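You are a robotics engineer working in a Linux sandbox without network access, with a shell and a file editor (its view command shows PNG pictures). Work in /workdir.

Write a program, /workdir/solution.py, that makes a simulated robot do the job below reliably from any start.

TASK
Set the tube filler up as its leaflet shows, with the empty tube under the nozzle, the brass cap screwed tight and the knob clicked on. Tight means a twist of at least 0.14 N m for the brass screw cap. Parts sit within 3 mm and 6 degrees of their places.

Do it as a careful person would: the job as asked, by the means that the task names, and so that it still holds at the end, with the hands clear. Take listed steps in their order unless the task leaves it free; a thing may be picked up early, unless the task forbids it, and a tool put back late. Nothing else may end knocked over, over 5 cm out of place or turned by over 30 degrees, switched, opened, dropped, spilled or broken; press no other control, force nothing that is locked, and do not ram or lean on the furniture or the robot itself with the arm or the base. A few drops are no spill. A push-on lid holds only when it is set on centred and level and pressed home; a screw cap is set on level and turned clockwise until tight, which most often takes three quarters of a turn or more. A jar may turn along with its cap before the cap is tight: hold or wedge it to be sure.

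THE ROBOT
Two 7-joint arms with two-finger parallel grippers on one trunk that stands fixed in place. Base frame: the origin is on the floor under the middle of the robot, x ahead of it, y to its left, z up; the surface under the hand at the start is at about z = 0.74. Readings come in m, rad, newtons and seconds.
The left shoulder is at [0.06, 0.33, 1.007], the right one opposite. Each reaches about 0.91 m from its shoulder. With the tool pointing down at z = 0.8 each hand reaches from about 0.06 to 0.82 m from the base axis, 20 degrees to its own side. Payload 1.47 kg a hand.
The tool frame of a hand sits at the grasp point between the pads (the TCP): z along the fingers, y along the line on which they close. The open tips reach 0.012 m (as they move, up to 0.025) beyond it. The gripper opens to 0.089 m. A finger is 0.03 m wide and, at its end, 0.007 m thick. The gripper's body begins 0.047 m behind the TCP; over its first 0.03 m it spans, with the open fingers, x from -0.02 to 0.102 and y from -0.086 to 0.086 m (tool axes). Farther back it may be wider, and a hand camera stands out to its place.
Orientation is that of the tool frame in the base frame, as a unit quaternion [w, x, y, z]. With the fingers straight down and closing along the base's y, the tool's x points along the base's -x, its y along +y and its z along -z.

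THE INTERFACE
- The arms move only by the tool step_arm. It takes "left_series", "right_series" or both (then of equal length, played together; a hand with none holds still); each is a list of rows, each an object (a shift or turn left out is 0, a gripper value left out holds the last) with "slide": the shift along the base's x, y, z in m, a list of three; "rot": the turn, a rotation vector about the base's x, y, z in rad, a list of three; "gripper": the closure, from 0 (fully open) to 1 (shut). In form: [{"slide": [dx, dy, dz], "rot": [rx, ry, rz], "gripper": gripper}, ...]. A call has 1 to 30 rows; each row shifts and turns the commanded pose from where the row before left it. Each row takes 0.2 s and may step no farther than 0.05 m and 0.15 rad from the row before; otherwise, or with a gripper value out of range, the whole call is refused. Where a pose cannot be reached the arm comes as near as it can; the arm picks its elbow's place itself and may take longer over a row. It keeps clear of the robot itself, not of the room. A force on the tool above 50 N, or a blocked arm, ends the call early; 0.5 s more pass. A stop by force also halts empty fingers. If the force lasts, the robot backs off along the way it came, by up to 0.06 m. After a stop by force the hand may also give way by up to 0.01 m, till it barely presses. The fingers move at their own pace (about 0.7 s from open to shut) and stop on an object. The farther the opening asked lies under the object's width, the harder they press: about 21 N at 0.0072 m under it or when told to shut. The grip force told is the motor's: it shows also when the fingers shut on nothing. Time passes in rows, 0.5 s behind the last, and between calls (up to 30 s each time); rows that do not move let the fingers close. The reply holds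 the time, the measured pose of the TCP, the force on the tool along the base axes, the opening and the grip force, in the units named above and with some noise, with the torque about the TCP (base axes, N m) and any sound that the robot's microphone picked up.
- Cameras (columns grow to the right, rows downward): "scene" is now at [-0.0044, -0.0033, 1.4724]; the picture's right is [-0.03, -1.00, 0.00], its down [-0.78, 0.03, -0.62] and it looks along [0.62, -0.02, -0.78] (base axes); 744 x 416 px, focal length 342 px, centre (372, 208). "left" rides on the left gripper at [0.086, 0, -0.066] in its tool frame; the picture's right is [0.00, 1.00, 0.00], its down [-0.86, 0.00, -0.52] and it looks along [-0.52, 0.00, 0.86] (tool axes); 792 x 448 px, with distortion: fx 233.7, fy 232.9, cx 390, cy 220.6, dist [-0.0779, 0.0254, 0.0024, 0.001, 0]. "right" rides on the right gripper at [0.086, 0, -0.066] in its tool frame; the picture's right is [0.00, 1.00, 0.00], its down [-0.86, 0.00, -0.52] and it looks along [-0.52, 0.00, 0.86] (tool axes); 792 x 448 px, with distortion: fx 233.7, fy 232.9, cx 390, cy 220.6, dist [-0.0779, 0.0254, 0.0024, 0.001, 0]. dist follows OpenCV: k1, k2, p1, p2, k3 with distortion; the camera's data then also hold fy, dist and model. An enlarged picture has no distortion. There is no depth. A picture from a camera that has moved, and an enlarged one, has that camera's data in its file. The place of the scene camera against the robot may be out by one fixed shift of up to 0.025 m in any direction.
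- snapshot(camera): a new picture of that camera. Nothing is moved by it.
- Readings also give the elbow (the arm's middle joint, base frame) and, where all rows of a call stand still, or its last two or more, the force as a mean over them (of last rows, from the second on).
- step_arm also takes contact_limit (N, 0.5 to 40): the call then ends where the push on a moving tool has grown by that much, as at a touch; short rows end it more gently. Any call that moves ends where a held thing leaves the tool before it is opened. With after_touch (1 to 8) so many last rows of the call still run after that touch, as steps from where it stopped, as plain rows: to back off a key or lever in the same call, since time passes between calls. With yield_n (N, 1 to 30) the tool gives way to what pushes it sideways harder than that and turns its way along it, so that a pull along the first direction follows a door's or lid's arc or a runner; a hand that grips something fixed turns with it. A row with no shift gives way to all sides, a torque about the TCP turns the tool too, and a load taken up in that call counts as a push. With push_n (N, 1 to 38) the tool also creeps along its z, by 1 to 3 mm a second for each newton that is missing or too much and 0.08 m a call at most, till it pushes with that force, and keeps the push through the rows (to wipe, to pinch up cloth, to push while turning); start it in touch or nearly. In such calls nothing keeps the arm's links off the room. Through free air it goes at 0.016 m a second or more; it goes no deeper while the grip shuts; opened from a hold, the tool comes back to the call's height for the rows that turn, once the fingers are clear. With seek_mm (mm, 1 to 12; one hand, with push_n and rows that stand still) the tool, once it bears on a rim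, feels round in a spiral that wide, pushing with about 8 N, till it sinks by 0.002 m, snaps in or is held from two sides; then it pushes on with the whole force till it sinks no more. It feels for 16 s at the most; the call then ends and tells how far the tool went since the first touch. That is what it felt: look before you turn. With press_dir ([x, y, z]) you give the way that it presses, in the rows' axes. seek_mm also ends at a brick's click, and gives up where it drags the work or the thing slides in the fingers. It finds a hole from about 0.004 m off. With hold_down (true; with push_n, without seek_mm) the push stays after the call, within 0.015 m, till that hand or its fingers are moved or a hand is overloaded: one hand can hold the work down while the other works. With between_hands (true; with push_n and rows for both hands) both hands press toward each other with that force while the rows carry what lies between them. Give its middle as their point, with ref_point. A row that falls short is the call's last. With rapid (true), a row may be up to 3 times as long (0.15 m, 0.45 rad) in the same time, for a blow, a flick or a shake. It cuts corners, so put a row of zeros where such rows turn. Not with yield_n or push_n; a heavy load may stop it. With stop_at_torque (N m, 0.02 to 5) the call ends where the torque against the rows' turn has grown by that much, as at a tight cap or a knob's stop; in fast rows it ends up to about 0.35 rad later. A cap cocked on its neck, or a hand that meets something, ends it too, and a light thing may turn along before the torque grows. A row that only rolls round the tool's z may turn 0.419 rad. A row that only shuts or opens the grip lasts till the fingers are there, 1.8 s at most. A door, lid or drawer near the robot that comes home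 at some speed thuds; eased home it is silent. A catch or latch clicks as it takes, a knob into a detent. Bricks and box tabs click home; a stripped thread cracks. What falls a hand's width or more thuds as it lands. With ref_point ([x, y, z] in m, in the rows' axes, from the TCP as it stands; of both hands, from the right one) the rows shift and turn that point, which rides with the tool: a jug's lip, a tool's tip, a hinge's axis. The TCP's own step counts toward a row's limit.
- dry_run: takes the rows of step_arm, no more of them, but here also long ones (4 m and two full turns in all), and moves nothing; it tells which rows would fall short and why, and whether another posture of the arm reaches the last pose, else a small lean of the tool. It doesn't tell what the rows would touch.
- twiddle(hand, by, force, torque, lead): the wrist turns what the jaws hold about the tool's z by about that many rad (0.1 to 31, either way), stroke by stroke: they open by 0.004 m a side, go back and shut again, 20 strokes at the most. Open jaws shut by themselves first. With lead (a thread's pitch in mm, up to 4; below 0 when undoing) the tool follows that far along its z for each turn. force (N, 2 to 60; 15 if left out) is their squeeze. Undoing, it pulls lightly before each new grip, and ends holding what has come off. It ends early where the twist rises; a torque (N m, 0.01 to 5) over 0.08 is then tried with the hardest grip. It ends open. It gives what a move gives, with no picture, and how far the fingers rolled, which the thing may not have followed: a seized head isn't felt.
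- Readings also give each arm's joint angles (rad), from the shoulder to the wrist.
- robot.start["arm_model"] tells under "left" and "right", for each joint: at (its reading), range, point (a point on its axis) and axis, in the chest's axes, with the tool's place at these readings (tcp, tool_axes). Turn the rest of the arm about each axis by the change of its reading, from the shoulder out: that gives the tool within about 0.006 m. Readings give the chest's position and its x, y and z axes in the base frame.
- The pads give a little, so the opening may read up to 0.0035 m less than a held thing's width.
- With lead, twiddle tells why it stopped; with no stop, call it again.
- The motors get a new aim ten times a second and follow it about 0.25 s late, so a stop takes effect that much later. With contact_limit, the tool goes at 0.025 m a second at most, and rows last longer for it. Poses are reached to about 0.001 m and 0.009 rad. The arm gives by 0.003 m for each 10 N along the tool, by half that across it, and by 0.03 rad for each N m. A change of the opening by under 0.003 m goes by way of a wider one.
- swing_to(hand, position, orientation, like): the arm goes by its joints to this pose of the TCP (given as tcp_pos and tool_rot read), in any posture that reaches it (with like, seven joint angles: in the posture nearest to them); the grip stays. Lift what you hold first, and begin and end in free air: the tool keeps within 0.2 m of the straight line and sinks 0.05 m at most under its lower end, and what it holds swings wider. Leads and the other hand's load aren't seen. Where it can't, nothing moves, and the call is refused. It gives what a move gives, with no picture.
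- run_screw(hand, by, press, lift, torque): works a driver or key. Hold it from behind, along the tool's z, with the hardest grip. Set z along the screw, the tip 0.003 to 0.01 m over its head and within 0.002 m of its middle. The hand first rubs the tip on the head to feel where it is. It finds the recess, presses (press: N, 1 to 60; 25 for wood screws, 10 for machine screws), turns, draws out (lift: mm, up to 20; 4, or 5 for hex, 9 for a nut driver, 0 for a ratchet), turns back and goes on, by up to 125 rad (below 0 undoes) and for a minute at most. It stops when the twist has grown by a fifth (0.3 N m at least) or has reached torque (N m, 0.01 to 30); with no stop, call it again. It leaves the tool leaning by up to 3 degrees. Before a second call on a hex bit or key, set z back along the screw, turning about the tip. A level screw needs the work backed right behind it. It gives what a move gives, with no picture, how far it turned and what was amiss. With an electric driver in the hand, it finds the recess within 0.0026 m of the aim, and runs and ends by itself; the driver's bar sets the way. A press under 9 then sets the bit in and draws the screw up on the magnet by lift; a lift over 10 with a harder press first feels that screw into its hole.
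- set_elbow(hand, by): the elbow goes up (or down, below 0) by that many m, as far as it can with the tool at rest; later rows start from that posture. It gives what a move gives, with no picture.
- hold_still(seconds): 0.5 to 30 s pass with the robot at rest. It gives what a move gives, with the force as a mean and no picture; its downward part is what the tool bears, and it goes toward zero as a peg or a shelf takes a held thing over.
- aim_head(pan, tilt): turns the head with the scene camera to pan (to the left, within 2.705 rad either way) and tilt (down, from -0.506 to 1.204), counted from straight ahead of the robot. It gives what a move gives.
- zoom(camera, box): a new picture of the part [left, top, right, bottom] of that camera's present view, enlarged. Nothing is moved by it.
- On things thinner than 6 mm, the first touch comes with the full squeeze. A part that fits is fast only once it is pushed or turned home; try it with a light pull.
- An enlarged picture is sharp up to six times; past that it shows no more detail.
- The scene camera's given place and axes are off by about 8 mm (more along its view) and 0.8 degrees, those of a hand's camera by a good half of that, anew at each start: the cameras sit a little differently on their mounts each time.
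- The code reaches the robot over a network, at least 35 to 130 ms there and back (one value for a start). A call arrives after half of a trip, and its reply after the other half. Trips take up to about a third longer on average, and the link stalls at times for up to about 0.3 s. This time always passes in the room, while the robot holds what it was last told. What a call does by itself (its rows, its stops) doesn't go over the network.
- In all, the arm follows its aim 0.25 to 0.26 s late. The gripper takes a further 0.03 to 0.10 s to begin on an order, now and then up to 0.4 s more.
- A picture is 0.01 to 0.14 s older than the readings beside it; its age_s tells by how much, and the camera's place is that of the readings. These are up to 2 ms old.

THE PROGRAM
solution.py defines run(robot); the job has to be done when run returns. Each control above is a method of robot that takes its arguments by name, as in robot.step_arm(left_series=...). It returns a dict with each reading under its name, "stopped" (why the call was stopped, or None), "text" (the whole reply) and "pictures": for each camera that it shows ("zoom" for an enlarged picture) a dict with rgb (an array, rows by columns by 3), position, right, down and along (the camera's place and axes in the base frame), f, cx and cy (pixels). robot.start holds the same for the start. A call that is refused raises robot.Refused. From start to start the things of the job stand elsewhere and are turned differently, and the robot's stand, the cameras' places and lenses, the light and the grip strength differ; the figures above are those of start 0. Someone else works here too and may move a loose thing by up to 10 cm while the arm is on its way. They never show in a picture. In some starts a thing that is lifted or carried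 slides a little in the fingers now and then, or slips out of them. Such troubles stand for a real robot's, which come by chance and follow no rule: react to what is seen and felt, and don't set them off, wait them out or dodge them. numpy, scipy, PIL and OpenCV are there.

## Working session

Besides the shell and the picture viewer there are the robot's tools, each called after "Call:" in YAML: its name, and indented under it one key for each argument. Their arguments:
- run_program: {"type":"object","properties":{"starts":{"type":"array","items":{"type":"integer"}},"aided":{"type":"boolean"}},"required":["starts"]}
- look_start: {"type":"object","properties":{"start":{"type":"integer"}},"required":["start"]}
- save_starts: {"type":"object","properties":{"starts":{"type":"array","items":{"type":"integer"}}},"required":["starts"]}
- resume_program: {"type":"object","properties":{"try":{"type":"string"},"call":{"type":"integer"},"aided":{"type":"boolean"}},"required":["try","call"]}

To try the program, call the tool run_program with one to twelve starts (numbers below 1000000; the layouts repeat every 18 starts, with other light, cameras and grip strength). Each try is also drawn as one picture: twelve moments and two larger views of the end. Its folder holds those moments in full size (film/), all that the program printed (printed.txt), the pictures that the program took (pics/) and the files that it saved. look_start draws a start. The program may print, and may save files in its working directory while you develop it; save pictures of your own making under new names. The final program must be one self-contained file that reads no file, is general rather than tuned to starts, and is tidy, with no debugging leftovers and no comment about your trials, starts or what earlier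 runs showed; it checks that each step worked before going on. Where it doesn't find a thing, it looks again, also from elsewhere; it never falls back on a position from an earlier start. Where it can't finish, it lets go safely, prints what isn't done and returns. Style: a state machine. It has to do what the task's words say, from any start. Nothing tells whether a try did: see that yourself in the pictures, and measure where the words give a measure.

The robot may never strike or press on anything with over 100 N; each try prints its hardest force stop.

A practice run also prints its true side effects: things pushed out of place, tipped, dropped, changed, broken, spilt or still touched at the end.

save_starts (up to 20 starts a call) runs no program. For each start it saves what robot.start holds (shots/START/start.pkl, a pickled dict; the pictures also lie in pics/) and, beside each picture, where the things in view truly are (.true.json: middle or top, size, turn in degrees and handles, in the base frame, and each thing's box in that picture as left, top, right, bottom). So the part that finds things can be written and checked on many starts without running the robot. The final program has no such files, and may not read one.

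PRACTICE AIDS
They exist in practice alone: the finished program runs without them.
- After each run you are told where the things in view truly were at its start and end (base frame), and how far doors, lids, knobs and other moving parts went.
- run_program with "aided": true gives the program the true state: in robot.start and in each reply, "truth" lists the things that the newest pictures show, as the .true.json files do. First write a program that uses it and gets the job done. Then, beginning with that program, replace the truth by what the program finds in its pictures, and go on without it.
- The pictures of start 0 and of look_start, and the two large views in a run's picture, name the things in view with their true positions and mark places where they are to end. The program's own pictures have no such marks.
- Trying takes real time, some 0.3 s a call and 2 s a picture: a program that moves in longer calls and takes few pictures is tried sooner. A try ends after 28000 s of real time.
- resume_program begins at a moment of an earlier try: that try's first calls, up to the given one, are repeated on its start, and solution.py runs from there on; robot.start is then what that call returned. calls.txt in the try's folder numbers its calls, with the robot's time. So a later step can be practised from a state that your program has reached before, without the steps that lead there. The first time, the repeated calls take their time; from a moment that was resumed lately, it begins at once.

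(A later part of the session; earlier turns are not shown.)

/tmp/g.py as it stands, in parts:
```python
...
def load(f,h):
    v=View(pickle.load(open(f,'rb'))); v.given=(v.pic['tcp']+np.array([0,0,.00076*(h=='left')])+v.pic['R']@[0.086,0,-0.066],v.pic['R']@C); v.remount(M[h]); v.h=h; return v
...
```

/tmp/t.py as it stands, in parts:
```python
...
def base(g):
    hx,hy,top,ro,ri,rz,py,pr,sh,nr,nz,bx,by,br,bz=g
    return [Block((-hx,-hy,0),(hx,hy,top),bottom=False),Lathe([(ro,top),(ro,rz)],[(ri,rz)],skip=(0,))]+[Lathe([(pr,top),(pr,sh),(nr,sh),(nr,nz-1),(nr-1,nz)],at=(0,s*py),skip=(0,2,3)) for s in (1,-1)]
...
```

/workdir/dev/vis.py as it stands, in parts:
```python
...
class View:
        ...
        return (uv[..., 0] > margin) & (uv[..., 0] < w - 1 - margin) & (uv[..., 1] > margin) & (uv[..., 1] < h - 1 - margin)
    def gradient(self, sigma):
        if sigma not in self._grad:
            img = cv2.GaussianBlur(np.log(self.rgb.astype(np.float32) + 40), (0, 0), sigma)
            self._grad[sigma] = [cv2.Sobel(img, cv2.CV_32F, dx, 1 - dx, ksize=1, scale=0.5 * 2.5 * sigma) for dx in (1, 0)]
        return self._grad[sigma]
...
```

View /tmp/a.png

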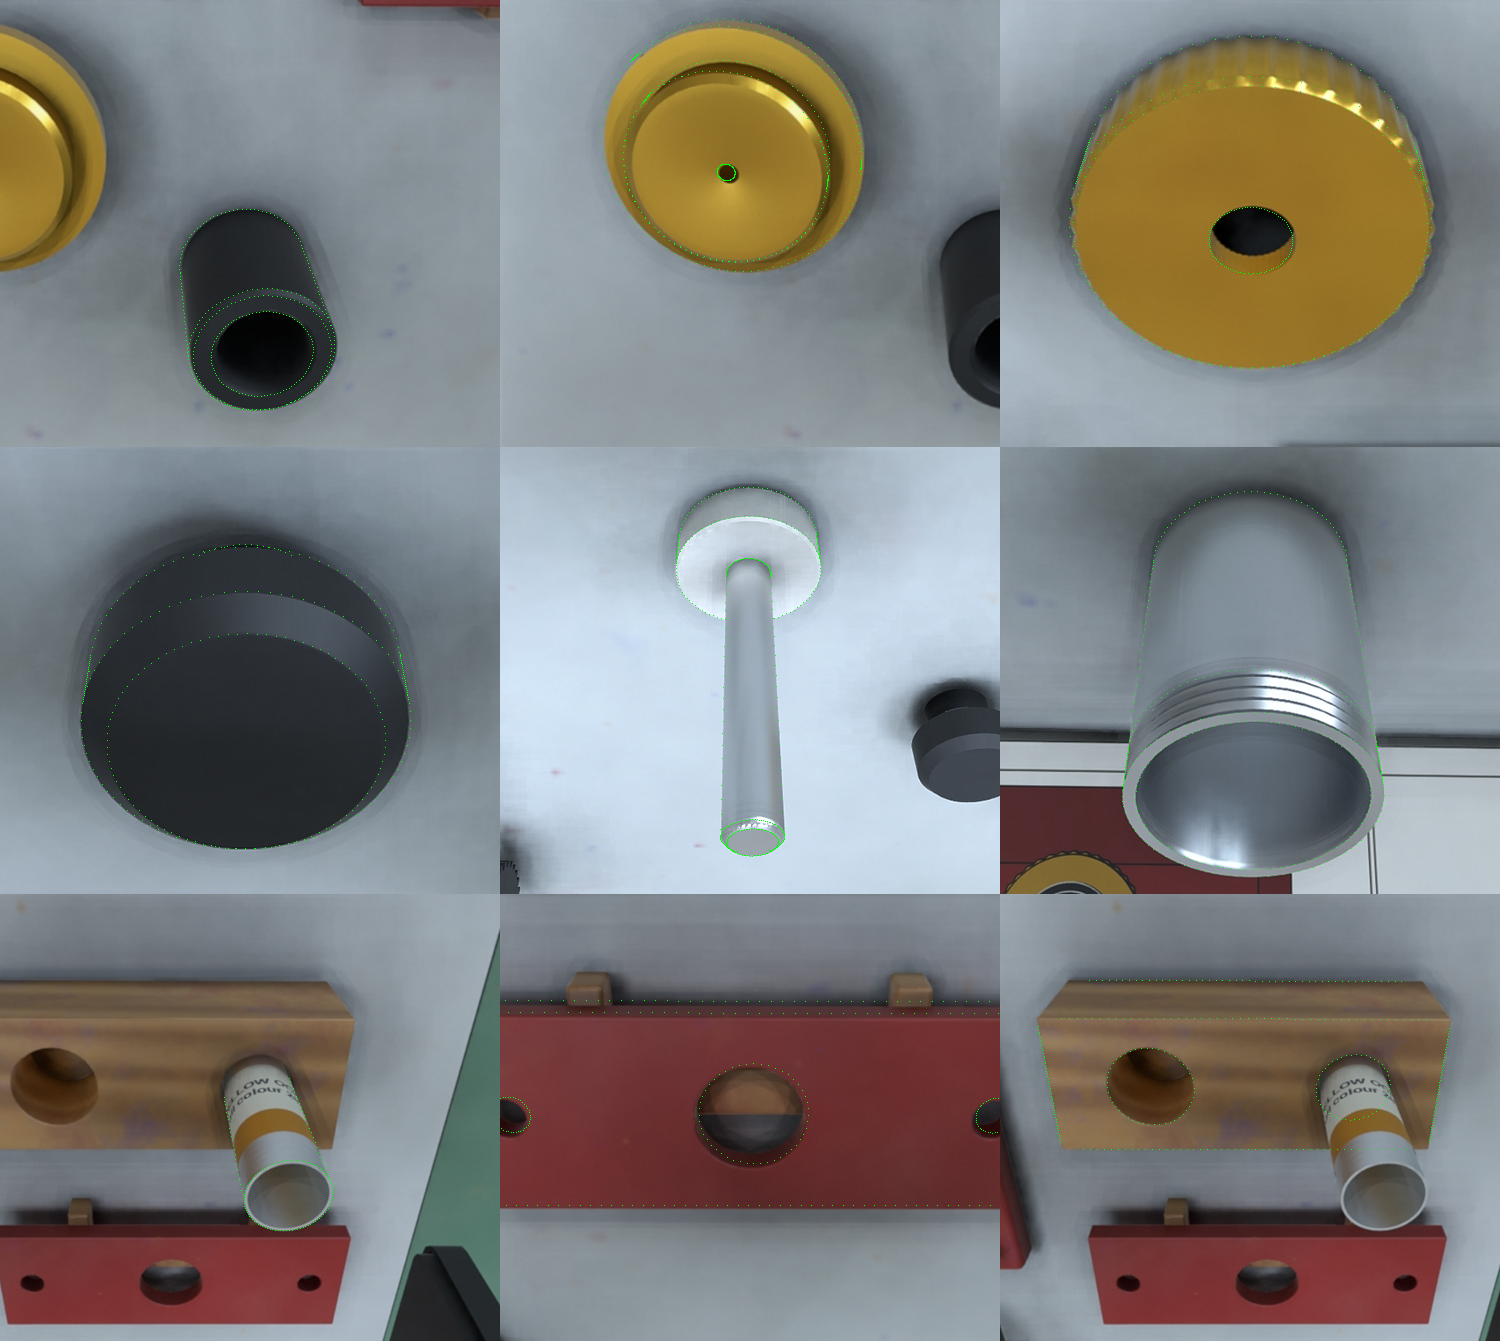

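```bash
cd /workdir; mkdir -p src; cat > src/a_head.py <<'E'
"""Sets the tube filler up as its leaflet shows.

The order is: socket, tube, yoke, nozzle, barrel, piston, screw cap, knob. Things are found by
matching their outlines to the edges in the pictures, and the cameras are calibrated on the
filler's base. A state machine (Job) takes each part from finding it to checking it in its place.
A pose is a pair (position, rotation matrix) in the base frame; shapes are given in mm.
"""
from dataclasses import dataclass, field

import cv2
import numpy as np
from scipy.spatial.transform import Rotation

MM = 1e-3
UP = np.array([0.0, 0.0, 1.0])
TABLE_Z = 0.74
WORK_AREA = (0.22, 0.90), (-0.46, 0.52)
SIDE = {"left": 1, "right": -1}
FULL_GAP = 0.089


# ---------------------------------------------------------------- geometry

def turn(vector):
    return Rotation.from_rotvec(vector).as_matrix()


def spin(angle):
    return turn(UP * angle)


def rotvec(matrix):
    return Rotation.from_matrix(matrix).as_rotvec()


def unit(v):
    v = np.asarray(v, float)
    return v / (np.linalg.norm(v, axis=-1, keepdims=True) + 1e-12)


def length(v):
    return float(np.linalg.norm(v))


def ramp(x, zero, one):
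    return np.clip((x - zero) / (one - zero), 0, 1)


def compose(a, b):
    return a[0] + a[1] @ b[0], a[1] @ b[1]


def invert(a):
    return -a[1].T @ a[0], a[1].T


def shifted(pose, by):
    return pose[0] + by, pose[1]


def tilt_of(pose):
    return float(np.arccos(np.clip(pose[1][2, 2], -1, 1)))


def yaw_of(matrix):
    return float(np.arctan2(matrix[1, 0], matrix[0, 0]))


def wrap(angle):
    return (angle + np.pi) % (2 * np.pi) - np.pi


DOWN = np.diag([-1.0, 1.0, -1.0])
HAND_CAMERA = np.array([0.086, 0.0, -0.066]), turn([0, -0.5463, 0]) @ spin(np.pi / 2)


class Lathe:
    """A turned solid: its outline (r, z) from the foot up, and further circles on its faces.

    The outline's corners listed in faint show no usable edge."""

    def __init__(self, outline, marks=(), at=(0, 0), faint=()):
        self.r, self.z = np.array(outline, float).T * MM
        self.z = self.z + np.arange(len(self.z)) * 1e-9
        self.circles = np.array([c for i, c in enumerate(outline) if i not in faint] + list(marks)) * MM
        self.at = np.array([at[0], at[1], 0]) * MM

    def inside(self, points, grow):
        p = points - self.at
        radii = [np.interp(p[..., 2] + s * grow, self.z, self.r, left=-1, right=-1) for s in (1, -1)]
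        radius = np.minimum(*radii) if grow < 0 else np.maximum(*radii)
        return np.hypot(p[..., 0], p[..., 1]) < radius + grow

    def edges(self, eye, n):
        """Points and tangents of the circles, and of the contour as seen from eye."""
        eye = eye - self.at
        a = np.arange(n) * 2 * np.pi / n
        ring = np.c_[np.cos(a), np.sin(a), 0 * a]
        points, tangents, valid = [], [], []
        for r, z in self.circles:
            every = 1 if r > 8 * MM else 2
            points.append(r * ring[::every] + UP * z)
            tangents.append(np.cross(UP, ring[::every]))
            valid.append(np.ones(len(points[-1]), bool))
        for r0, z0, r1, z1 in zip(self.r, self.z, self.r[1:], self.z[1:]):
            count = int(min(z1 - z0, 0.06) / 0.1 * n)
            c = (r0 + (r1 - r0) / (z1 - z0) * (eye[2] - z0)) / max(np.hypot(eye[0], eye[1]), 1e-6)
            for s in (1, -1) if count else ():
                b = np.arctan2(eye[1], eye[0]) + s * np.arccos(np.clip(c, -1, 1))
                p0, p1 = (np.array([r * np.cos(b), r * np.sin(b), z]) for r, z in ((r0, z0), (r1, z1)))
                points.append(p0 + (np.arange(count)[:, None] + 0.5) / count * (p1 - p0))
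                tangents.append(np.tile(unit(p1 - p0), (count, 1)))
                valid.append(np.full(count, abs(c) < 1))
        return np.vstack(points) + self.at, np.vstack(tangents), np.concatenate(valid)

    def skin(self):
        """Points all over the surface, a few mm apart."""
        r, z = np.r_[0, self.r, 0], np.r_[self.z[0], self.z, self.z[-1]]
        rings = []
        for i in range(len(r) - 1):
            for t in np.arange(0, 1, 4 * MM / max(np.hypot(r[i + 1] - r[i], z[i + 1] - z[i]), 4 * MM)):
                radius = r[i] + t * (r[i + 1] - r[i])
                a = np.linspace(0, 2 * np.pi, int(radius * 1800) + 1, endpoint=False)
                rings.append(np.c_[radius * np.cos(a), radius * np.sin(a), 0 * a + z[i] + t * (z[i + 1] - z[i])])
        return np.vstack(rings) + self.at


class Block:
    """A box between two corners, with circles (x, y, r) on its top."""

    def __init__(self, low, high, marks=(), foot_shows=True):
        self.low, self.high = np.minimum(low, high) * MM, np.maximum(low, high) * MM
        self.marks = np.array(marks, float).reshape(-1, 3) * MM
        self.levels = (self.high[2], self.low[2]) if foot_shows else (self.high[2],)

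    def inside(self, points, grow):
        return np.all((points > self.low - grow) & (points < self.high + grow), axis=-1)

    def distance(self, points):
        d = np.maximum(self.low - points, points - self.high)
        return np.linalg.norm(np.maximum(d, 0), axis=-1) + np.minimum(d.max(axis=-1), 0)

    def corners(self):
        return np.stack(np.meshgrid(*zip(self.low, self.high)), -1).reshape(-1, 3)

    def edges(self, eye, n):
        points, tangents = [], []
        t = np.linspace(0.06, 0.94, n // 2)
        for z in self.levels:
            for i in (0, 1):
                for side in (self.low, self.high):
                    p = np.full((len(t), 3), z)
                    p[:, i] = self.low[i] + t * (self.high[i] - self.low[i])
                    p[:, 1 - i] = side[1 - i]
                    points.append(p)
                    tangents.append(np.tile(np.eye(3)[i], (len(t), 1)))
        a = np.arange(n // 2) * 4 * np.pi / n
        for x, y, r in self.marks:
            points.append(np.c_[x + r * np.cos(a), y + r * np.sin(a), self.high[2] + 0 * a])
            tangents.append(np.c_[-np.sin(a), np.cos(a), 0 * a])
        points = np.vstack(points)
        return points, np.vstack(tangents), np.ones(len(points), bool)

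    def skin(self):
        axes = [np.linspace(a, b, int((b - a) / (4 * MM)) + 2) for a, b in zip(self.low, self.high)]
        points = np.stack(np.meshgrid(*axes), -1).reshape(-1, 3)
        return points[~self.inside(points, -1e-6)]


def edges(solids, pose, eye, n):
    p, R = pose
    points, tangents, valid = (np.concatenate(x) for x in zip(*(s.edges((eye - p) @ R, n) for s in solids)))
    return points @ R.T + p, tangents @ R.T, valid


SIGHT_STEPS = np.r_[np.arange(0.5, 8, 0.5), np.arange(8, 200, 3.0)] * MM


def hidden(points, eye, solids, pose, grow):
    """Which points lie behind these solids, as seen from eye."""
    p, R = pose
    points, eye = (points - p) @ R, (eye - p) @ R
    steps = np.minimum(SIGHT_STEPS, np.linalg.norm(eye - points, axis=1, keepdims=True) - 0.03)
    rays = points[:, None] + unit(eye - points)[:, None] * steps[..., None]
    return np.any([s.inside(rays, grow).any(axis=1) for s in solids], axis=0)


def finger_reach(gap):
    """How far the finger tips lie beyond the TCP at this opening."""
    return float(np.interp(gap / MM, [10, 32, 46, 56, 70, 89], [25.1, 24.7, 23.4, 22.0, 18.8, 12.0])) * MM


def fingers(gap):
    """The two fingers with their links, in the tool frame."""
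    y, tip = gap / 2 / MM, finger_reach(gap) / MM
    return [Block((-x, s * y0, tip - z0), (x, s * y1, tip - z1)) for s in (1, -1) for x, y0, y1, z0, z1 in (
        (15, y, y + 7, 7, 0), (15, y, y + 13, 42, 7), (10, y, y + 22, 56, 40), (8, y, y + 43, 92, 52))]


HAND_BODY = [Block((-22, -50, -100), (22, 50, -47)), Block((-36, -50, -160), (36, 50, -100)),
             Block((-42, -42, -300), (42, 42, -160))]
CAMERA_BODY = [Block((70, -16, -108), (118, 16, -60)), Block((25, -8, -140), (90, 8, -85))]


# ---------------------------------------------------------------- the kit

@dataclass(eq=False)
class Thing:
    """A shape, with z up from its foot. For the parts to be fitted, heights in mm:

    width: across the grip; tips: of the finger tips above the foot;
    entry, seat: of the foot above the base's foot where it can first touch, and when home."""
    name: str
    colour: str
    solids: list
    width: float = 0
    tips: float = 0
    entry: float = 0
    seat: float = 0
    skin: np.ndarray = field(init=False)
    core: np.ndarray = field(init=False)

    def __post_init__(self):
        self.width, self.tips, self.entry, self.seat = (
            v * MM for v in (self.width, self.tips, self.entry, self.seat))
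        self.skin = np.vstack([s.skin() for s in self.solids])
        self.height = float(self.skin[:, 2].max())
        self.radius = float(np.linalg.norm(self.skin[:, :2], axis=1).max())
        self.round = isinstance(self.solids[0], Lathe)
        points = np.random.default_rng(0).uniform(self.skin.min(0), self.skin.max(0), (4000, 3))
        self.core = points[self.solids[0].inside(points, -1.5 * MM)][:24]


POSTS = [Lathe([(7, 12), (7, 108), (4, 108), (4, 119), (3, 120)], at=(0, y), faint=(0, 2, 3)) for y in (55, -55)]
BASE = Thing("base", "red", [Block((-49.8, -79.8, 0), (49.8, 79.8, 11.7), foot_shows=False),
                             Lathe([(21.7, 12), (21.7, 20)], [(16.7, 20)], faint=(0,)), *POSTS])
RACK = Thing("rack", "wood", [Block((-21.8, -57.8, 0), (21.8, 57.8, 33.6), [(0, -28, 12.8), (0, 32, 11)])])
SOCKET = Thing("tube socket", "black", [Lathe([(15, 0), (16, 1), (16, 40.8), (15, 42)], [(11.1, 42)], faint=(0,))],
               width=32, tips=24, entry=20, seat=12)
TUBE = Thing("empty tube", "pale", [Lathe([(7.2, 0), (7.2, 11), (6, 12), (10, 16), (10, 82)], faint=(1, 2))],
             width=20, tips=58, entry=54, seat=16)
YOKE = Thing("yoke", "red", [Block((-24, -68, 0), (24, 68, 8), [(0, 55, 4.5), (0, -55, 4.5), (0, 0, 12.5)])],
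             width=48, tips=-5, entry=120, seat=108)
NOZZLE = Thing("brass nozzle", "brass", [Lathe(
    [(3, 0), (4.5, 14), (12, 18.5), (12, 26), (26, 26), (26, 32), (19.65, 32), (19.65, 39.3), (18.3, 40.6)],
    faint=(1, 3))], width=52, tips=26, entry=116, seat=90)
BARREL = Thing("steel barrel", "pale", [Lathe([(23, 0), (23, 62)], [(20.4, 62)])],
               width=46, tips=36, entry=131, seat=122)
PISTON = Thing("piston", "pale", [Lathe(
    [(18.6, 0), (19.6, 1), (19.6, 13), (18.6, 14), (6, 14), (6, 81), (4.8, 82)], faint=(0, 3))],
    width=12, tips=58, entry=184, seat=130.6)
CAP = Thing("brass screw cap", "brass", [Lathe([(27.8, 0), (27.8, 13.8), (26.9, 14.9)], [(6.4, 14.9)], faint=(1,))],
            width=56, tips=2.5, entry=213, seat=176)
KNOB = Thing("palm knob", "black", [Lathe([(11, 0), (11, 7.2), (18, 12), (18, 20.9), (15, 24)], faint=(1,))],
             width=36, tips=9, entry=213, seat=200)
PARTS = [SOCKET, TUBE, YOKE, NOZZLE, BARREL, PISTON, CAP, KNOB]

E
cat > src/b_vision.py <<'E'

# ---------------------------------------------------------------- seeing

class View:
    """An enlarged picture with its camera's pose. mount corrects that pose (shift and turn)."""

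    def __init__(self, picture, pose, mount, blockers=()):
        self.rgb = picture["rgb"]
        self.f = picture["f"]
        self.centre = np.array([picture["cx"], picture["cy"]]) - 0.5
        self.given = pose
        self.blockers = list(blockers)
        self.cache = {}
        self.remount(mount)

    def remount(self, mount):
        self.eye, self.R = compose(self.given, (mount[:3], turn(mount[3:])))

    def project(self, points):
        v = (points - self.eye) @ self.R
        return v[..., :2] / np.maximum(v[..., 2:], 1e-3) * self.f + self.centre

    def on_plane(self, uv, z):
        rays = np.c_[(uv - self.centre) / self.f, np.ones(len(uv))] @ self.R.T
        return self.eye + rays * (z - self.eye[2]) / np.minimum(rays[:, 2:], -1e-3)

    def pixel_size(self, point):
        return max(float((point - self.eye) @ self.R[:, 2]), 0.02) / self.f

    def shows(self, uv):
        h, w = self.rgb.shape[:2]
        return np.all((uv > 3) & (uv < (w - 4, h - 4)), axis=-1)

    def blocked(self, points, blockers=()):
        out = ~self.shows(self.project(points))
        for solids, pose in self.blockers + list(blockers):
            if not out.all():
                out[~out] = hidden(points[~out], self.eye, solids, pose, 0.7 * MM)
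        return out

    def normals(self, points, tangents):
        uv = self.project(points)
        t = unit(self.project(points + tangents * 1e-4) - uv)
        return uv, np.stack([-t[..., 1], t[..., 0]], -1)

    @staticmethod
    def sample(image, uv):
        uv = uv.astype(np.float32)
        return cv2.remap(image, uv[..., 0], uv[..., 1], cv2.INTER_LINEAR)

    def gradient(self):
        if "gradient" not in self.cache:
            image = cv2.GaussianBlur(np.log(self.rgb.astype(np.float32) + 40), (0, 0), 1.0)
            self.cache["gradient"] = [cv2.Sobel(image, cv2.CV_32F, d, 1 - d, ksize=1, scale=1.25) for d in (1, 0)]
        return self.cache["gradient"]

    def grain(self, blur):
        """For each pixel, the direction of the edge nearby as (cos, sin) of twice its angle."""
        if blur not in self.cache:
            gx, gy = self.gradient()
            xx, yy, xy = ((a * b).mean(-1) for a, b in ((gx, gx), (gy, gy), (gx, gy)))
            floor = 0.03 ** 2 + 4 * float(np.percentile(xx + yy, 30))
            tensor = np.dstack([xx - yy, 2 * xy]) / (xx + yy + floor)[..., None]
            self.cache[blur] = cv2.GaussianBlur(tensor.astype(np.float32), (0, 0), blur)
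        return self.cache[blur]

    def colour(self, name):
        """For each pixel, how well it fits the named colour (0 to 1)."""
        if name not in self.cache:
            r, g, b = np.moveaxis(cv2.GaussianBlur(self.rgb.astype(np.float32) + 6, (0, 0), 1.0), -1, 0)
            light = (r + g + b) / np.percentile(r + g + b, 80)
            warm, ruddy, green = np.log(r / b), np.log(r * b / g ** 2), np.log(g ** 2 / (r * b))
            grey = ramp(warm, 0.45, 0.25) * ramp(warm, -0.7, -0.5) * ramp(green, 0.35, 0.2)
            maps = {"red": ramp(warm, 0.2, 0.4) * ramp(ruddy, 0.2, 0.4),
                    "brass": ramp(warm, 0.5, 0.8) * ramp(green, 0.1, 0.3),
                    "wood": ramp(warm, 0.2, 0.35) * ramp(ruddy, 0.3, 0.15) * ramp(green, 0.5, 0.3),
                    "black": ramp(light, 0.72, 0.55) * grey,
                    "pale": ramp(light, 0.25, 0.4) * np.maximum(grey, 0.6 * ramp(warm, -0.5, -0.3)),
                    "bench": np.maximum(ramp(light, 0.45, 0.55) * grey, ramp(green, 0.2, 0.3) * ramp(warm, 0.1, 0))}
            self.cache.update({k: v.astype(np.float32) for k, v in maps.items()})
        return self.cache[name]

    def nearest_edges(self, uv, normal, reach):
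        """For each point, the edge across its normal that lies near and is clear; and its weight."""
        s = np.arange(-np.ceil(reach) - 1, np.ceil(reach) + 1.1, 0.5)
        gx, gy = (self.sample(g, uv[:, None] + normal[:, None] * s[:, None]) for g in self.gradient())
        g = np.sqrt(((gx * normal[:, :1, None] + gy * normal[:, 1:, None]) ** 2).mean(-1))
        peak = (g[:, 1:-1] >= g[:, :-2]) & (g[:, 1:-1] > g[:, 2:])
        k = (peak * np.minimum(g[:, 1:-1], 0.25) * np.exp(-1.5 * (s[1:-1] / reach) ** 2)).argmax(1) + 1
        i = np.arange(len(k))
        a, b, c = g[i, k - 1], g[i, k], g[i, k + 1]
        offset = s[k] + 0.25 * np.clip((a - c) / np.minimum(a - 2 * b + c, -1e-9), -1, 1)
        return uv + normal * offset[:, None], ramp(b, 0.02, 0.12) * peak[i, k - 1]


def outline(view, thing, pose, n, blockers=()):
    """The thing's edge points and tangents, and which of them the view shows."""
    points, tangents, seen = edges(thing.solids, pose, view.eye, n)
    seen &= ~hidden(points, view.eye, thing.solids, pose, -0.15 * MM)
    seen[seen] = ~view.blocked(points[seen], blockers)
    return points, tangents, seen


def fit(scene, x, spread, reaches):
    """Adjusts x until the outlines lie on the pictures' edges.

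    scene(x) lists (view, thing, pose, blockers); spread is how far each x may be off;
    reaches are the search widths in pixels, one for each round."""
    x, spread = np.array(x, float), np.array(spread, float)
    first = x.copy()
    for reach in reaches:
        matches = []
        for view, thing, pose, blockers in scene(x):
            points, tangents, seen = outline(view, thing, pose, 48, blockers)
            uv, normal = view.normals(points[seen], tangents[seen])
            matches.append((seen, normal, *(view.nearest_edges(uv, normal, reach) if len(uv) else (uv, uv[:, 0]))))

        def misses(y):
            return np.concatenate([
                ((view.project(edges(thing.solids, pose, view.eye, 48)[0][seen]) - target) * normal).sum(1)
                for (view, thing, pose, _), (seen, normal, target, _) in zip(scene(y), matches)])

        miss = misses(x)
        slope = np.stack([(misses(x + 1e-3 * spread * e) - miss) / 1e-3 for e in np.eye(len(x))], 1)
        clear = np.concatenate([m[3] for m in matches])
        step = np.zeros(len(x))
        for _ in range(6):
            w = 0.2 * clear / (1 + ((miss + slope @ step) / (0.45 * reach)) ** 2) ** 2
            step = -np.linalg.solve(slope.T @ (slope * w[:, None]) + np.eye(len(x)),
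                                    slope.T @ (w * miss) + (x - first) / spread)
        x = x + step * spread
    return x


def scores(view, thing, pose, shifts, grid, blockers=()):
    """How well (0 to 1) the picture fits the thing at pose, shifted by each of shifts (grid apart)."""
    points, tangents, seen = outline(view, thing, pose, 32, blockers)
    core = thing.core @ pose[1].T + pose[0]
    free = ~view.blocked(core, blockers)
    if seen.sum() < 12 or free.sum() < 2:
        return np.zeros(len(shifts))
    normal = view.normals(points[seen], tangents[seen])[1]
    wanted = np.c_[normal[:, 0] ** 2 - normal[:, 1] ** 2, 2 * normal[:, 0] * normal[:, 1]]
    blur = float(np.clip(round(0.7 * grid / view.pixel_size(pose[0])) / 2, 0.5, 8))
    edge = (view.sample(view.grain(blur), view.project(points[seen] + shifts[:, None])) * wanted).sum(-1).mean(1)
    tint = view.sample(view.colour(thing.colour), view.project(core[free] + shifts[:, None])).mean(1)
    whole = (~hidden(points, view.eye, thing.solids, pose, -0.15 * MM)).sum()
    return edge * tint * ramp(seen.sum() / whole, 0.05, 0.45)


def score(view, thing, pose, blockers=()):
    return float(scores(view, thing, pose, np.zeros((1, 3)), 0, blockers)[0])


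def lattice(x_range, y_range, grid):
    x, y = np.meshgrid(*(np.arange(a, b + 1e-9, grid) for a, b in (x_range, y_range)))
    return np.c_[x.ravel(), y.ravel(), np.zeros(x.size)]


def around(point, by):
    return (point[0] - by, point[0] + by), (point[1] - by, point[1] + by)


def settle(view, thing, pose, spread, span, blockers=()):
    """The pose nearby that fits best. spread: for shifts along and turns about the base's axes."""
    free = np.flatnonzero(spread)
    pivot = pose[0] + pose[1][:, 2] * thing.height / 2

    def moved(x):
        d = np.zeros(6)
        d[free] = x
        return pivot + d[:3] + turn(d[3:]) @ (pose[0] - pivot), turn(d[3:]) @ pose[1]

    wide = max(span / view.pixel_size(pivot), 3)
    reaches = np.r_[np.geomspace(wide, 2, 3 + int(np.log2(wide))), 1.5]
    return moved(fit(lambda x: [(view, thing, moved(x), blockers)], np.zeros(len(free)),
                     np.array(spread)[free], reaches))


def search(view, thing, stances, area, keep=3, grid=3 * MM):
    """The best (score, pose) for the thing anywhere in area; stances are poses at x = y = 0."""
    cells = lattice(*area, grid)
    tile = 0.2 * length(view.eye - cells.mean(0) - UP * TABLE_Z)
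    hits = []
    for stance in stances:
        core = thing.core[:6] @ stance[1].T + stance[0]
        tint = np.concatenate([view.sample(view.colour(thing.colour), view.project(core + part[:, None])).mean(1)
                               for part in np.array_split(cells, len(cells) // 30000 + 1)])
        likely = cells[tint > 0.35]
        tiles = np.floor(likely[:, :2] / tile) @ (1, 1000)
        for t in np.unique(tiles):
            group = likely[tiles == t]
            middle = group.mean(0)
            s = scores(view, thing, shifted(stance, middle), group - middle, grid)
            for _ in range(2):
                best = group[s.argmax()]
                hits.append((s.max(), shifted(stance, best)))
                s[np.linalg.norm(group - best, axis=1) < 0.02] = -1
    found, tried = [], []
    for rough, pose in sorted(hits, key=lambda h: -h[0]):
        if len(tried) >= 2 * keep + 2 or rough < 0.08:
            break
        if all(length(pose[0] - p) > 0.008 or length(pose[1][:, 2] - R[:, 2]) > 0.4 for p, R in tried):
            tried.append(pose)
            fine = lattice(*around((0, 0), grid), grid / 4)
            pose = shifted(pose, fine[scores(view, thing, pose, fine, grid / 4).argmax()])
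            turns = not thing.round or abs(pose[1][2, 2]) < 0.99
            pose = settle(view, thing, pose, [2 * MM, 2 * MM, 0, 0, 0, 0.1 * turns], (1 + 2 * turns) * MM)
            found.append((score(view, thing, pose), pose))
    return sorted(found, key=lambda h: -h[0])[:keep]

E
cat > src/c_motion.py <<'E'

# ---------------------------------------------------------------- moving

class Trouble(Exception):
    """A step did not go as planned."""


class Kinematics:
    """The joints of one arm, to tell which poses it reaches with its elbow up."""

    def __init__(self, model, chest):
        self.at, self.range = np.array(model["at"]), np.array(model["range"])
        self.points = np.array(model["point"]) @ chest[1].T + chest[0]
        self.axes = unit(model["axis"]) @ chest[1].T
        self.tool = compose(chest, (np.array(model["tcp"]), Rotation.from_matrix(np.array(model["tool_axes"]).T).as_matrix()))
        self.shoulder = self.points[0]

    def forward(self, q):
        pose, points, axes = (np.zeros(3), np.eye(3)), [], []
        for point, axis, R in zip(self.points, self.axes, turn(self.axes * (q - self.at)[:, None])):
            points.append(pose[0] + pose[1] @ point)
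            axes.append(pose[1] @ axis)
            pose = compose(pose, (point - R @ point, R))
        pose = compose(pose, self.tool)
        return pose, np.c_[np.cross(axes, pose[0] - points), 0.3 * np.array(axes)].T

    def bearing(self, point):
        return float(np.arctan2(*(point - self.shoulder)[1::-1]))

    def solve(self, pose):
        """Joint angles for this tool pose, well within their ranges, or None."""
        if length(pose[0] - 0.247 * pose[1][:, 2] - self.shoulder) > 0.725:
            return None
        q = np.array([self.axes[0, 2] * self.bearing(pose[0]), 0.3, 0, 1.5, 0, 1.2, 0])
        (_, R), slope = self.forward(q)
        q[6] = np.sign(slope[3:, 6] @ R[:, 2]) * rotvec(R.T @ pose[1])[2]
        free = [0, 1, 3, 4, 5, 6]
        for _ in range(30):
            (p, R), slope = self.forward(q)
            miss = np.r_[pose[0] - p, 0.3 * rotvec(pose[1] @ R.T)]
            if length(miss) < 5e-4:
                q[[4, 6]] = wrap(q[[4, 6]])
                margin = np.array([0.2, 0.2, 0.2, 0.2, 0.2, 0.2, 0.25])
                inside = np.all((q > self.range[:, 0] + margin) & (q < self.range[:, 1] - margin))
                return q if inside and q[3] > 0.65 else None
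            J = slope[:, free]
            step = J.T @ np.linalg.solve(J @ J.T + 2e-4 * np.eye(6), miss)
            q[free] += step * min(1, 0.5 / np.abs(step).max())
        return None


class Body:
    """The robot's arms and cameras, with the latest readings."""

    def __init__(self, robot):
        self.robot = robot
        self.readings = robot.start
        chest = np.array(robot.start["chest position"]), np.array(robot.start["chest axes"]).T
        self.arms = {hand: Kinematics(robot.start["arm_model"][hand], chest) for hand in SIDE}
        self.lenses = dict(robot.start["pictures"])
        self.mounts = {camera: np.zeros(6) for camera in self.lenses}
        self.settled = False

    def call(self, name, **arguments):
        try:
            reply = getattr(self.robot, name)(**arguments)
        except self.robot.Refused as reason:
            raise Trouble(f"{name} was refused: {reason}") from None
        if "left_tcp_pos" in reply:
            self.readings = reply
            self.settled = name == "hold_still"
        return reply

    def rest(self):
        if not self.settled:
            self.call("hold_still", seconds=0.5)

    def pose(self, hand):
        w, x, y, z = self.readings[hand + "_tool_rot"]
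        return np.array(self.readings[hand + "_tcp_pos"]), Rotation.from_quat([x, y, z, w]).as_matrix()

    def gap(self, hand):
        return self.readings[hand + "_finger_gap"]

    def force(self, hand):
        return np.array(self.readings[hand + "_ft_force"])

    def joints(self, hand):
        return np.array(self.readings[hand + "_joint angles"])

    def rows(self, hand, rows, **options):
        """Plays the rows; returns why they were stopped, or None."""
        for i in range(0, len(rows), 30):
            stopped = self.call("step_arm", **{hand + "_series": rows[i:i + 30]}, **options)["stopped"]
            if stopped:
                return stopped
        return None

    def grip(self, hand, gap):
        self.rows(hand, [{"gripper": float(np.clip(1 - gap / FULL_GAP, 0, 1))}])

    def shift(self, hand, by, step=0.01, **options):
        n = int(np.ceil(length(by) / step + 1e-9))
        return self.rows(hand, [{"slide": (np.asarray(by) / n).tolist()}] * n, **options)

    def glide(self, hand, goal, step=0.03, **options):
        """Goes straight to the goal, rolling the wrist the way round that its range allows."""
        p, R = self.pose(hand)
        change = Rotation.from_matrix(R.T @ goal[1]).as_quat()
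        roll = wrap(2 * np.arctan2(change[2], change[3]))
        lean = rotvec(R.T @ goal[1] @ spin(-roll))
        if abs(roll) > 1.0:
            arm = self.arms[hand]
            sense = np.sign(arm.axes[6] @ arm.tool[1][:, 2])
            q = arm.solve(goal)
            wanted = sense * ((0 if q is None else q[6]) - self.joints(hand)[6])
            roll += 2 * np.pi * round((wanted - roll) / (2 * np.pi))
        n = int(np.ceil(max(length(goal[0] - p) / step, np.hypot(roll, length(lean)) / 0.11, 1)))
        t = np.arange(n + 1) / n
        if n > 2:
            t = np.r_[0, 0.3 / n, (np.arange(1, n + 1) - 0.15) / n, 1]
        way = [R @ turn(lean * s) @ spin(roll * s) for s in t]
        return self.rows(hand, [{"slide": ((goal[0] - p) * dt).tolist(), "rot": rotvec(b @ a.T).tolist()}
                                for dt, a, b in zip(np.diff(t), way, way[1:])], **options)

    def miss(self, hand, goal):
        p, R = self.pose(hand)
        return max(length(goal[0] - p), 0.08 * length(rotvec(goal[1] @ R.T)))

    def move(self, hand, goal, within=4 * MM, step=0.03):
        """Glides through free air to the goal, and makes sure of being there."""
        for _ in range(4):
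            stopped = self.glide(hand, goal, step)
            if stopped and "held thing" not in stopped:
                raise Trouble(f"the {hand} hand was stopped: {stopped}")
            if self.miss(hand, goal) < within:
                return
        if self.miss(hand, goal) > max(within, 2 * MM):
            raise Trouble(f"the {hand} hand does not reach its aim")

    def swing(self, hand, goal):
        """Goes to the goal by the joints, which brings the arm into its elbow-up posture."""
        q = self.arms[hand].solve(goal)
        x, y, z, w = Rotation.from_matrix(goal[1]).as_quat()
        try:
            self.call("swing_to", hand=hand, position=goal[0].tolist(), orientation=[w, x, y, z],
                      **({} if q is None else {"like": q.tolist()}))
        except Trouble:
            pass
        if self.miss(hand, goal) > 4 * MM:
            self.move(hand, goal)

    def camera_pose(self, camera, picture=None):
        if camera in SIDE:
            return compose(self.pose(camera), HAND_CAMERA)
        picture = picture or self.lenses[camera]
        axes = np.array([picture[k] for k in ("right", "down", "along")]).T
        return np.array(picture["position"]), Rotation.from_matrix(axes).as_matrix()

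    def look(self, camera, points):
        """An enlarged picture that takes in these points."""
        if camera in SIDE:
            self.rest()
        lens = self.lenses[camera]
        size = np.array(lens["rgb"].shape[1::-1])
        uv = View(lens, self.camera_pose(camera), self.mounts[camera]).project(np.asarray(points))
        low, high = np.clip(uv.min(0), 0, size), np.clip(uv.max(0), 0, size)
        half = size * max(((high - low) / size).max(), 1 / 6) / 2
        middle = np.clip((low + high) / 2, half, size - half)
        box = np.round(np.r_[middle - half, middle + half]).astype(int).tolist()
        picture = self.call("zoom", camera=camera, box=box)["pictures"]["zoom"]
        blockers = [(fingers(self.gap(camera)) + HAND_BODY, self.pose(camera))] if camera in SIDE else []
        return View(picture, self.camera_pose(camera, picture), self.mounts[camera], blockers)

    def look_at(self, camera, thing, pose, margin):
        box = Block(thing.skin.min(0) / MM, thing.skin.max(0) / MM).corners() @ pose[1].T + pose[0]
        if thing.round:
            box = thing.skin[::7] @ pose[1].T + pose[0]
        return self.look(camera, np.vstack([box + d for d in lattice(*around((0, 0), margin), 2 * margin)]))

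E
cat > dev/e4.py <<'E'
import pickle
def run(robot):
    b=Body(robot)
    np.set_printoptions(precision=3,suppress=True,linewidth=200)
    for h,s in SIDE.items():
        b.swing(h,(np.array([0.28,0.52*s,1.02]),spin(s*1.57)@DOWN)); print(b.readings['clock'],b.joints(h),b.arms[h].solve(b.pose(h)))
    r=b.call('aim_head',pan=0,tilt=0.92); print(r['pictures'].keys())
    b.lenses['scene']=b.call('snapshot',camera='scene')['pictures']['scene']
    V=[]
    for area in (WORK_AREA,((0.22,0.60),(-0.46,0.08)),((0.22,0.60),(-0.02,0.52)),((0.5,0.90),(-0.46,0.08)),((0.5,0.90),(-0.02,0.52))):
        v=b.look('scene',[(x,y,z) for x in area[0] for y in area[1] for z in (0.74,0.80)])
        V.append(dict(rgb=v.rgb,f=v.f,cx=v.centre[0]+.5,cy=v.centre[1]+.5,pose=v.given))
    pickle.dump(V,open('survey.pkl','wb'))
E
cat src/a_head.py src/b_vision.py src/c_motion.py dev/e4.py > solution.py; cat > /tmp/k.py <<'E'
import sys,pickle,time; sys.path.insert(0,'/workdir')
from solution import *
np.set_printoptions(precision=3,suppress=True,linewidth=200)
print(HAND_CAMERA[1].T)
class R: start=pickle.load(open('/workdir/shots/0/start.pkl','rb'))
b=Body(R)
for h,s in SIDE.items():
    a=b.arms[h]; print(a.forward(b.joints(h))[0],b.pose(h))
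    t=time.time()
    for p,y in (((.28,.52,1.02),1.57),((.534,-.05,.9),0),((.534,-.05,.9),1.57),((.534,-.05,.9),3.14),((.634,-.05,1.0),1.57),((.7,0,.78),1),((.75,0,.78),1)):
        print(p,y,a.solve((np.array(p)*[1,s,1],spin(s*y)@DOWN)))
    print(time.time()-t)
E
python3 /tmp/k.py
```

```text
[[ 0.     1.     0.   ]
 [-0.854  0.    -0.52 ]
 [-0.52   0.     0.854]]
(array([0.393, 0.245, 1.076]), array([[-1.   , -0.001,  0.002],
       [-0.001,  1.   , -0.   ],
       [-0.002, -0.   , -1.   ]])) (array([0.392, 0.245, 1.077]), array([[-1.   , -0.002,  0.002],
       [-0.002,  1.   ,  0.   ],
       [-0.002, -0.   , -1.   ]]))
(0.28, 0.52, 1.02) 1.57 [-0.712 -0.653  0.     2.46  -0.     1.335 -2.284]
(0.534, -0.05, 0.9) 0 [ 0.676  0.522  0.     1.524 -0.     1.095 -2.466]
(0.534, -0.05, 0.9) 1.57 [ 0.676  0.522  0.     1.524 -0.     1.095 -0.896]
(0.534, -0.05, 0.9) 3.14 [ 0.676  0.523  0.     1.524 -0.     1.095  0.674]
(0.634, -0.05, 1.0) 1.57 None
(0.7, 0, 0.78) 1 None
(0.75, 0, 0.78) 1 None
0.004963397979736328
(array([ 0.367, -0.137,  1.11 ]), array([[-1.   , -0.002,  0.001],
       [-0.002,  1.   ,  0.001],
       [-0.001,  0.001, -1.   ]])) (array([ 0.367, -0.137,  1.109]), array([[-1.,  0.,  0.],
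       [ 0.,  1.,  0.],
       [ 0.,  0., -1.]]))
(0.28, 0.52, 1.02) 1.57 [-0.713 -0.654  0.     2.46  -0.     1.335 -2.284]
(0.534, -0.05, 0.9) 0 [ 0.675  0.521  0.     1.526  0.     1.095 -2.466]
(0.534, -0.05, 0.9) 1.57 [ 0.675  0.521  0.     1.526  0.     1.095 -0.896]
(0.534, -0.05, 0.9) 3.14 [0.675 0.521 0.    1.526 0.    1.095 0.674]
(0.634, -0.05, 1.0) 1.57 None
(0.7, 0, 0.78) 1 None
(0.75, 0, 0.78) 1 None
0.004169464111328125
```

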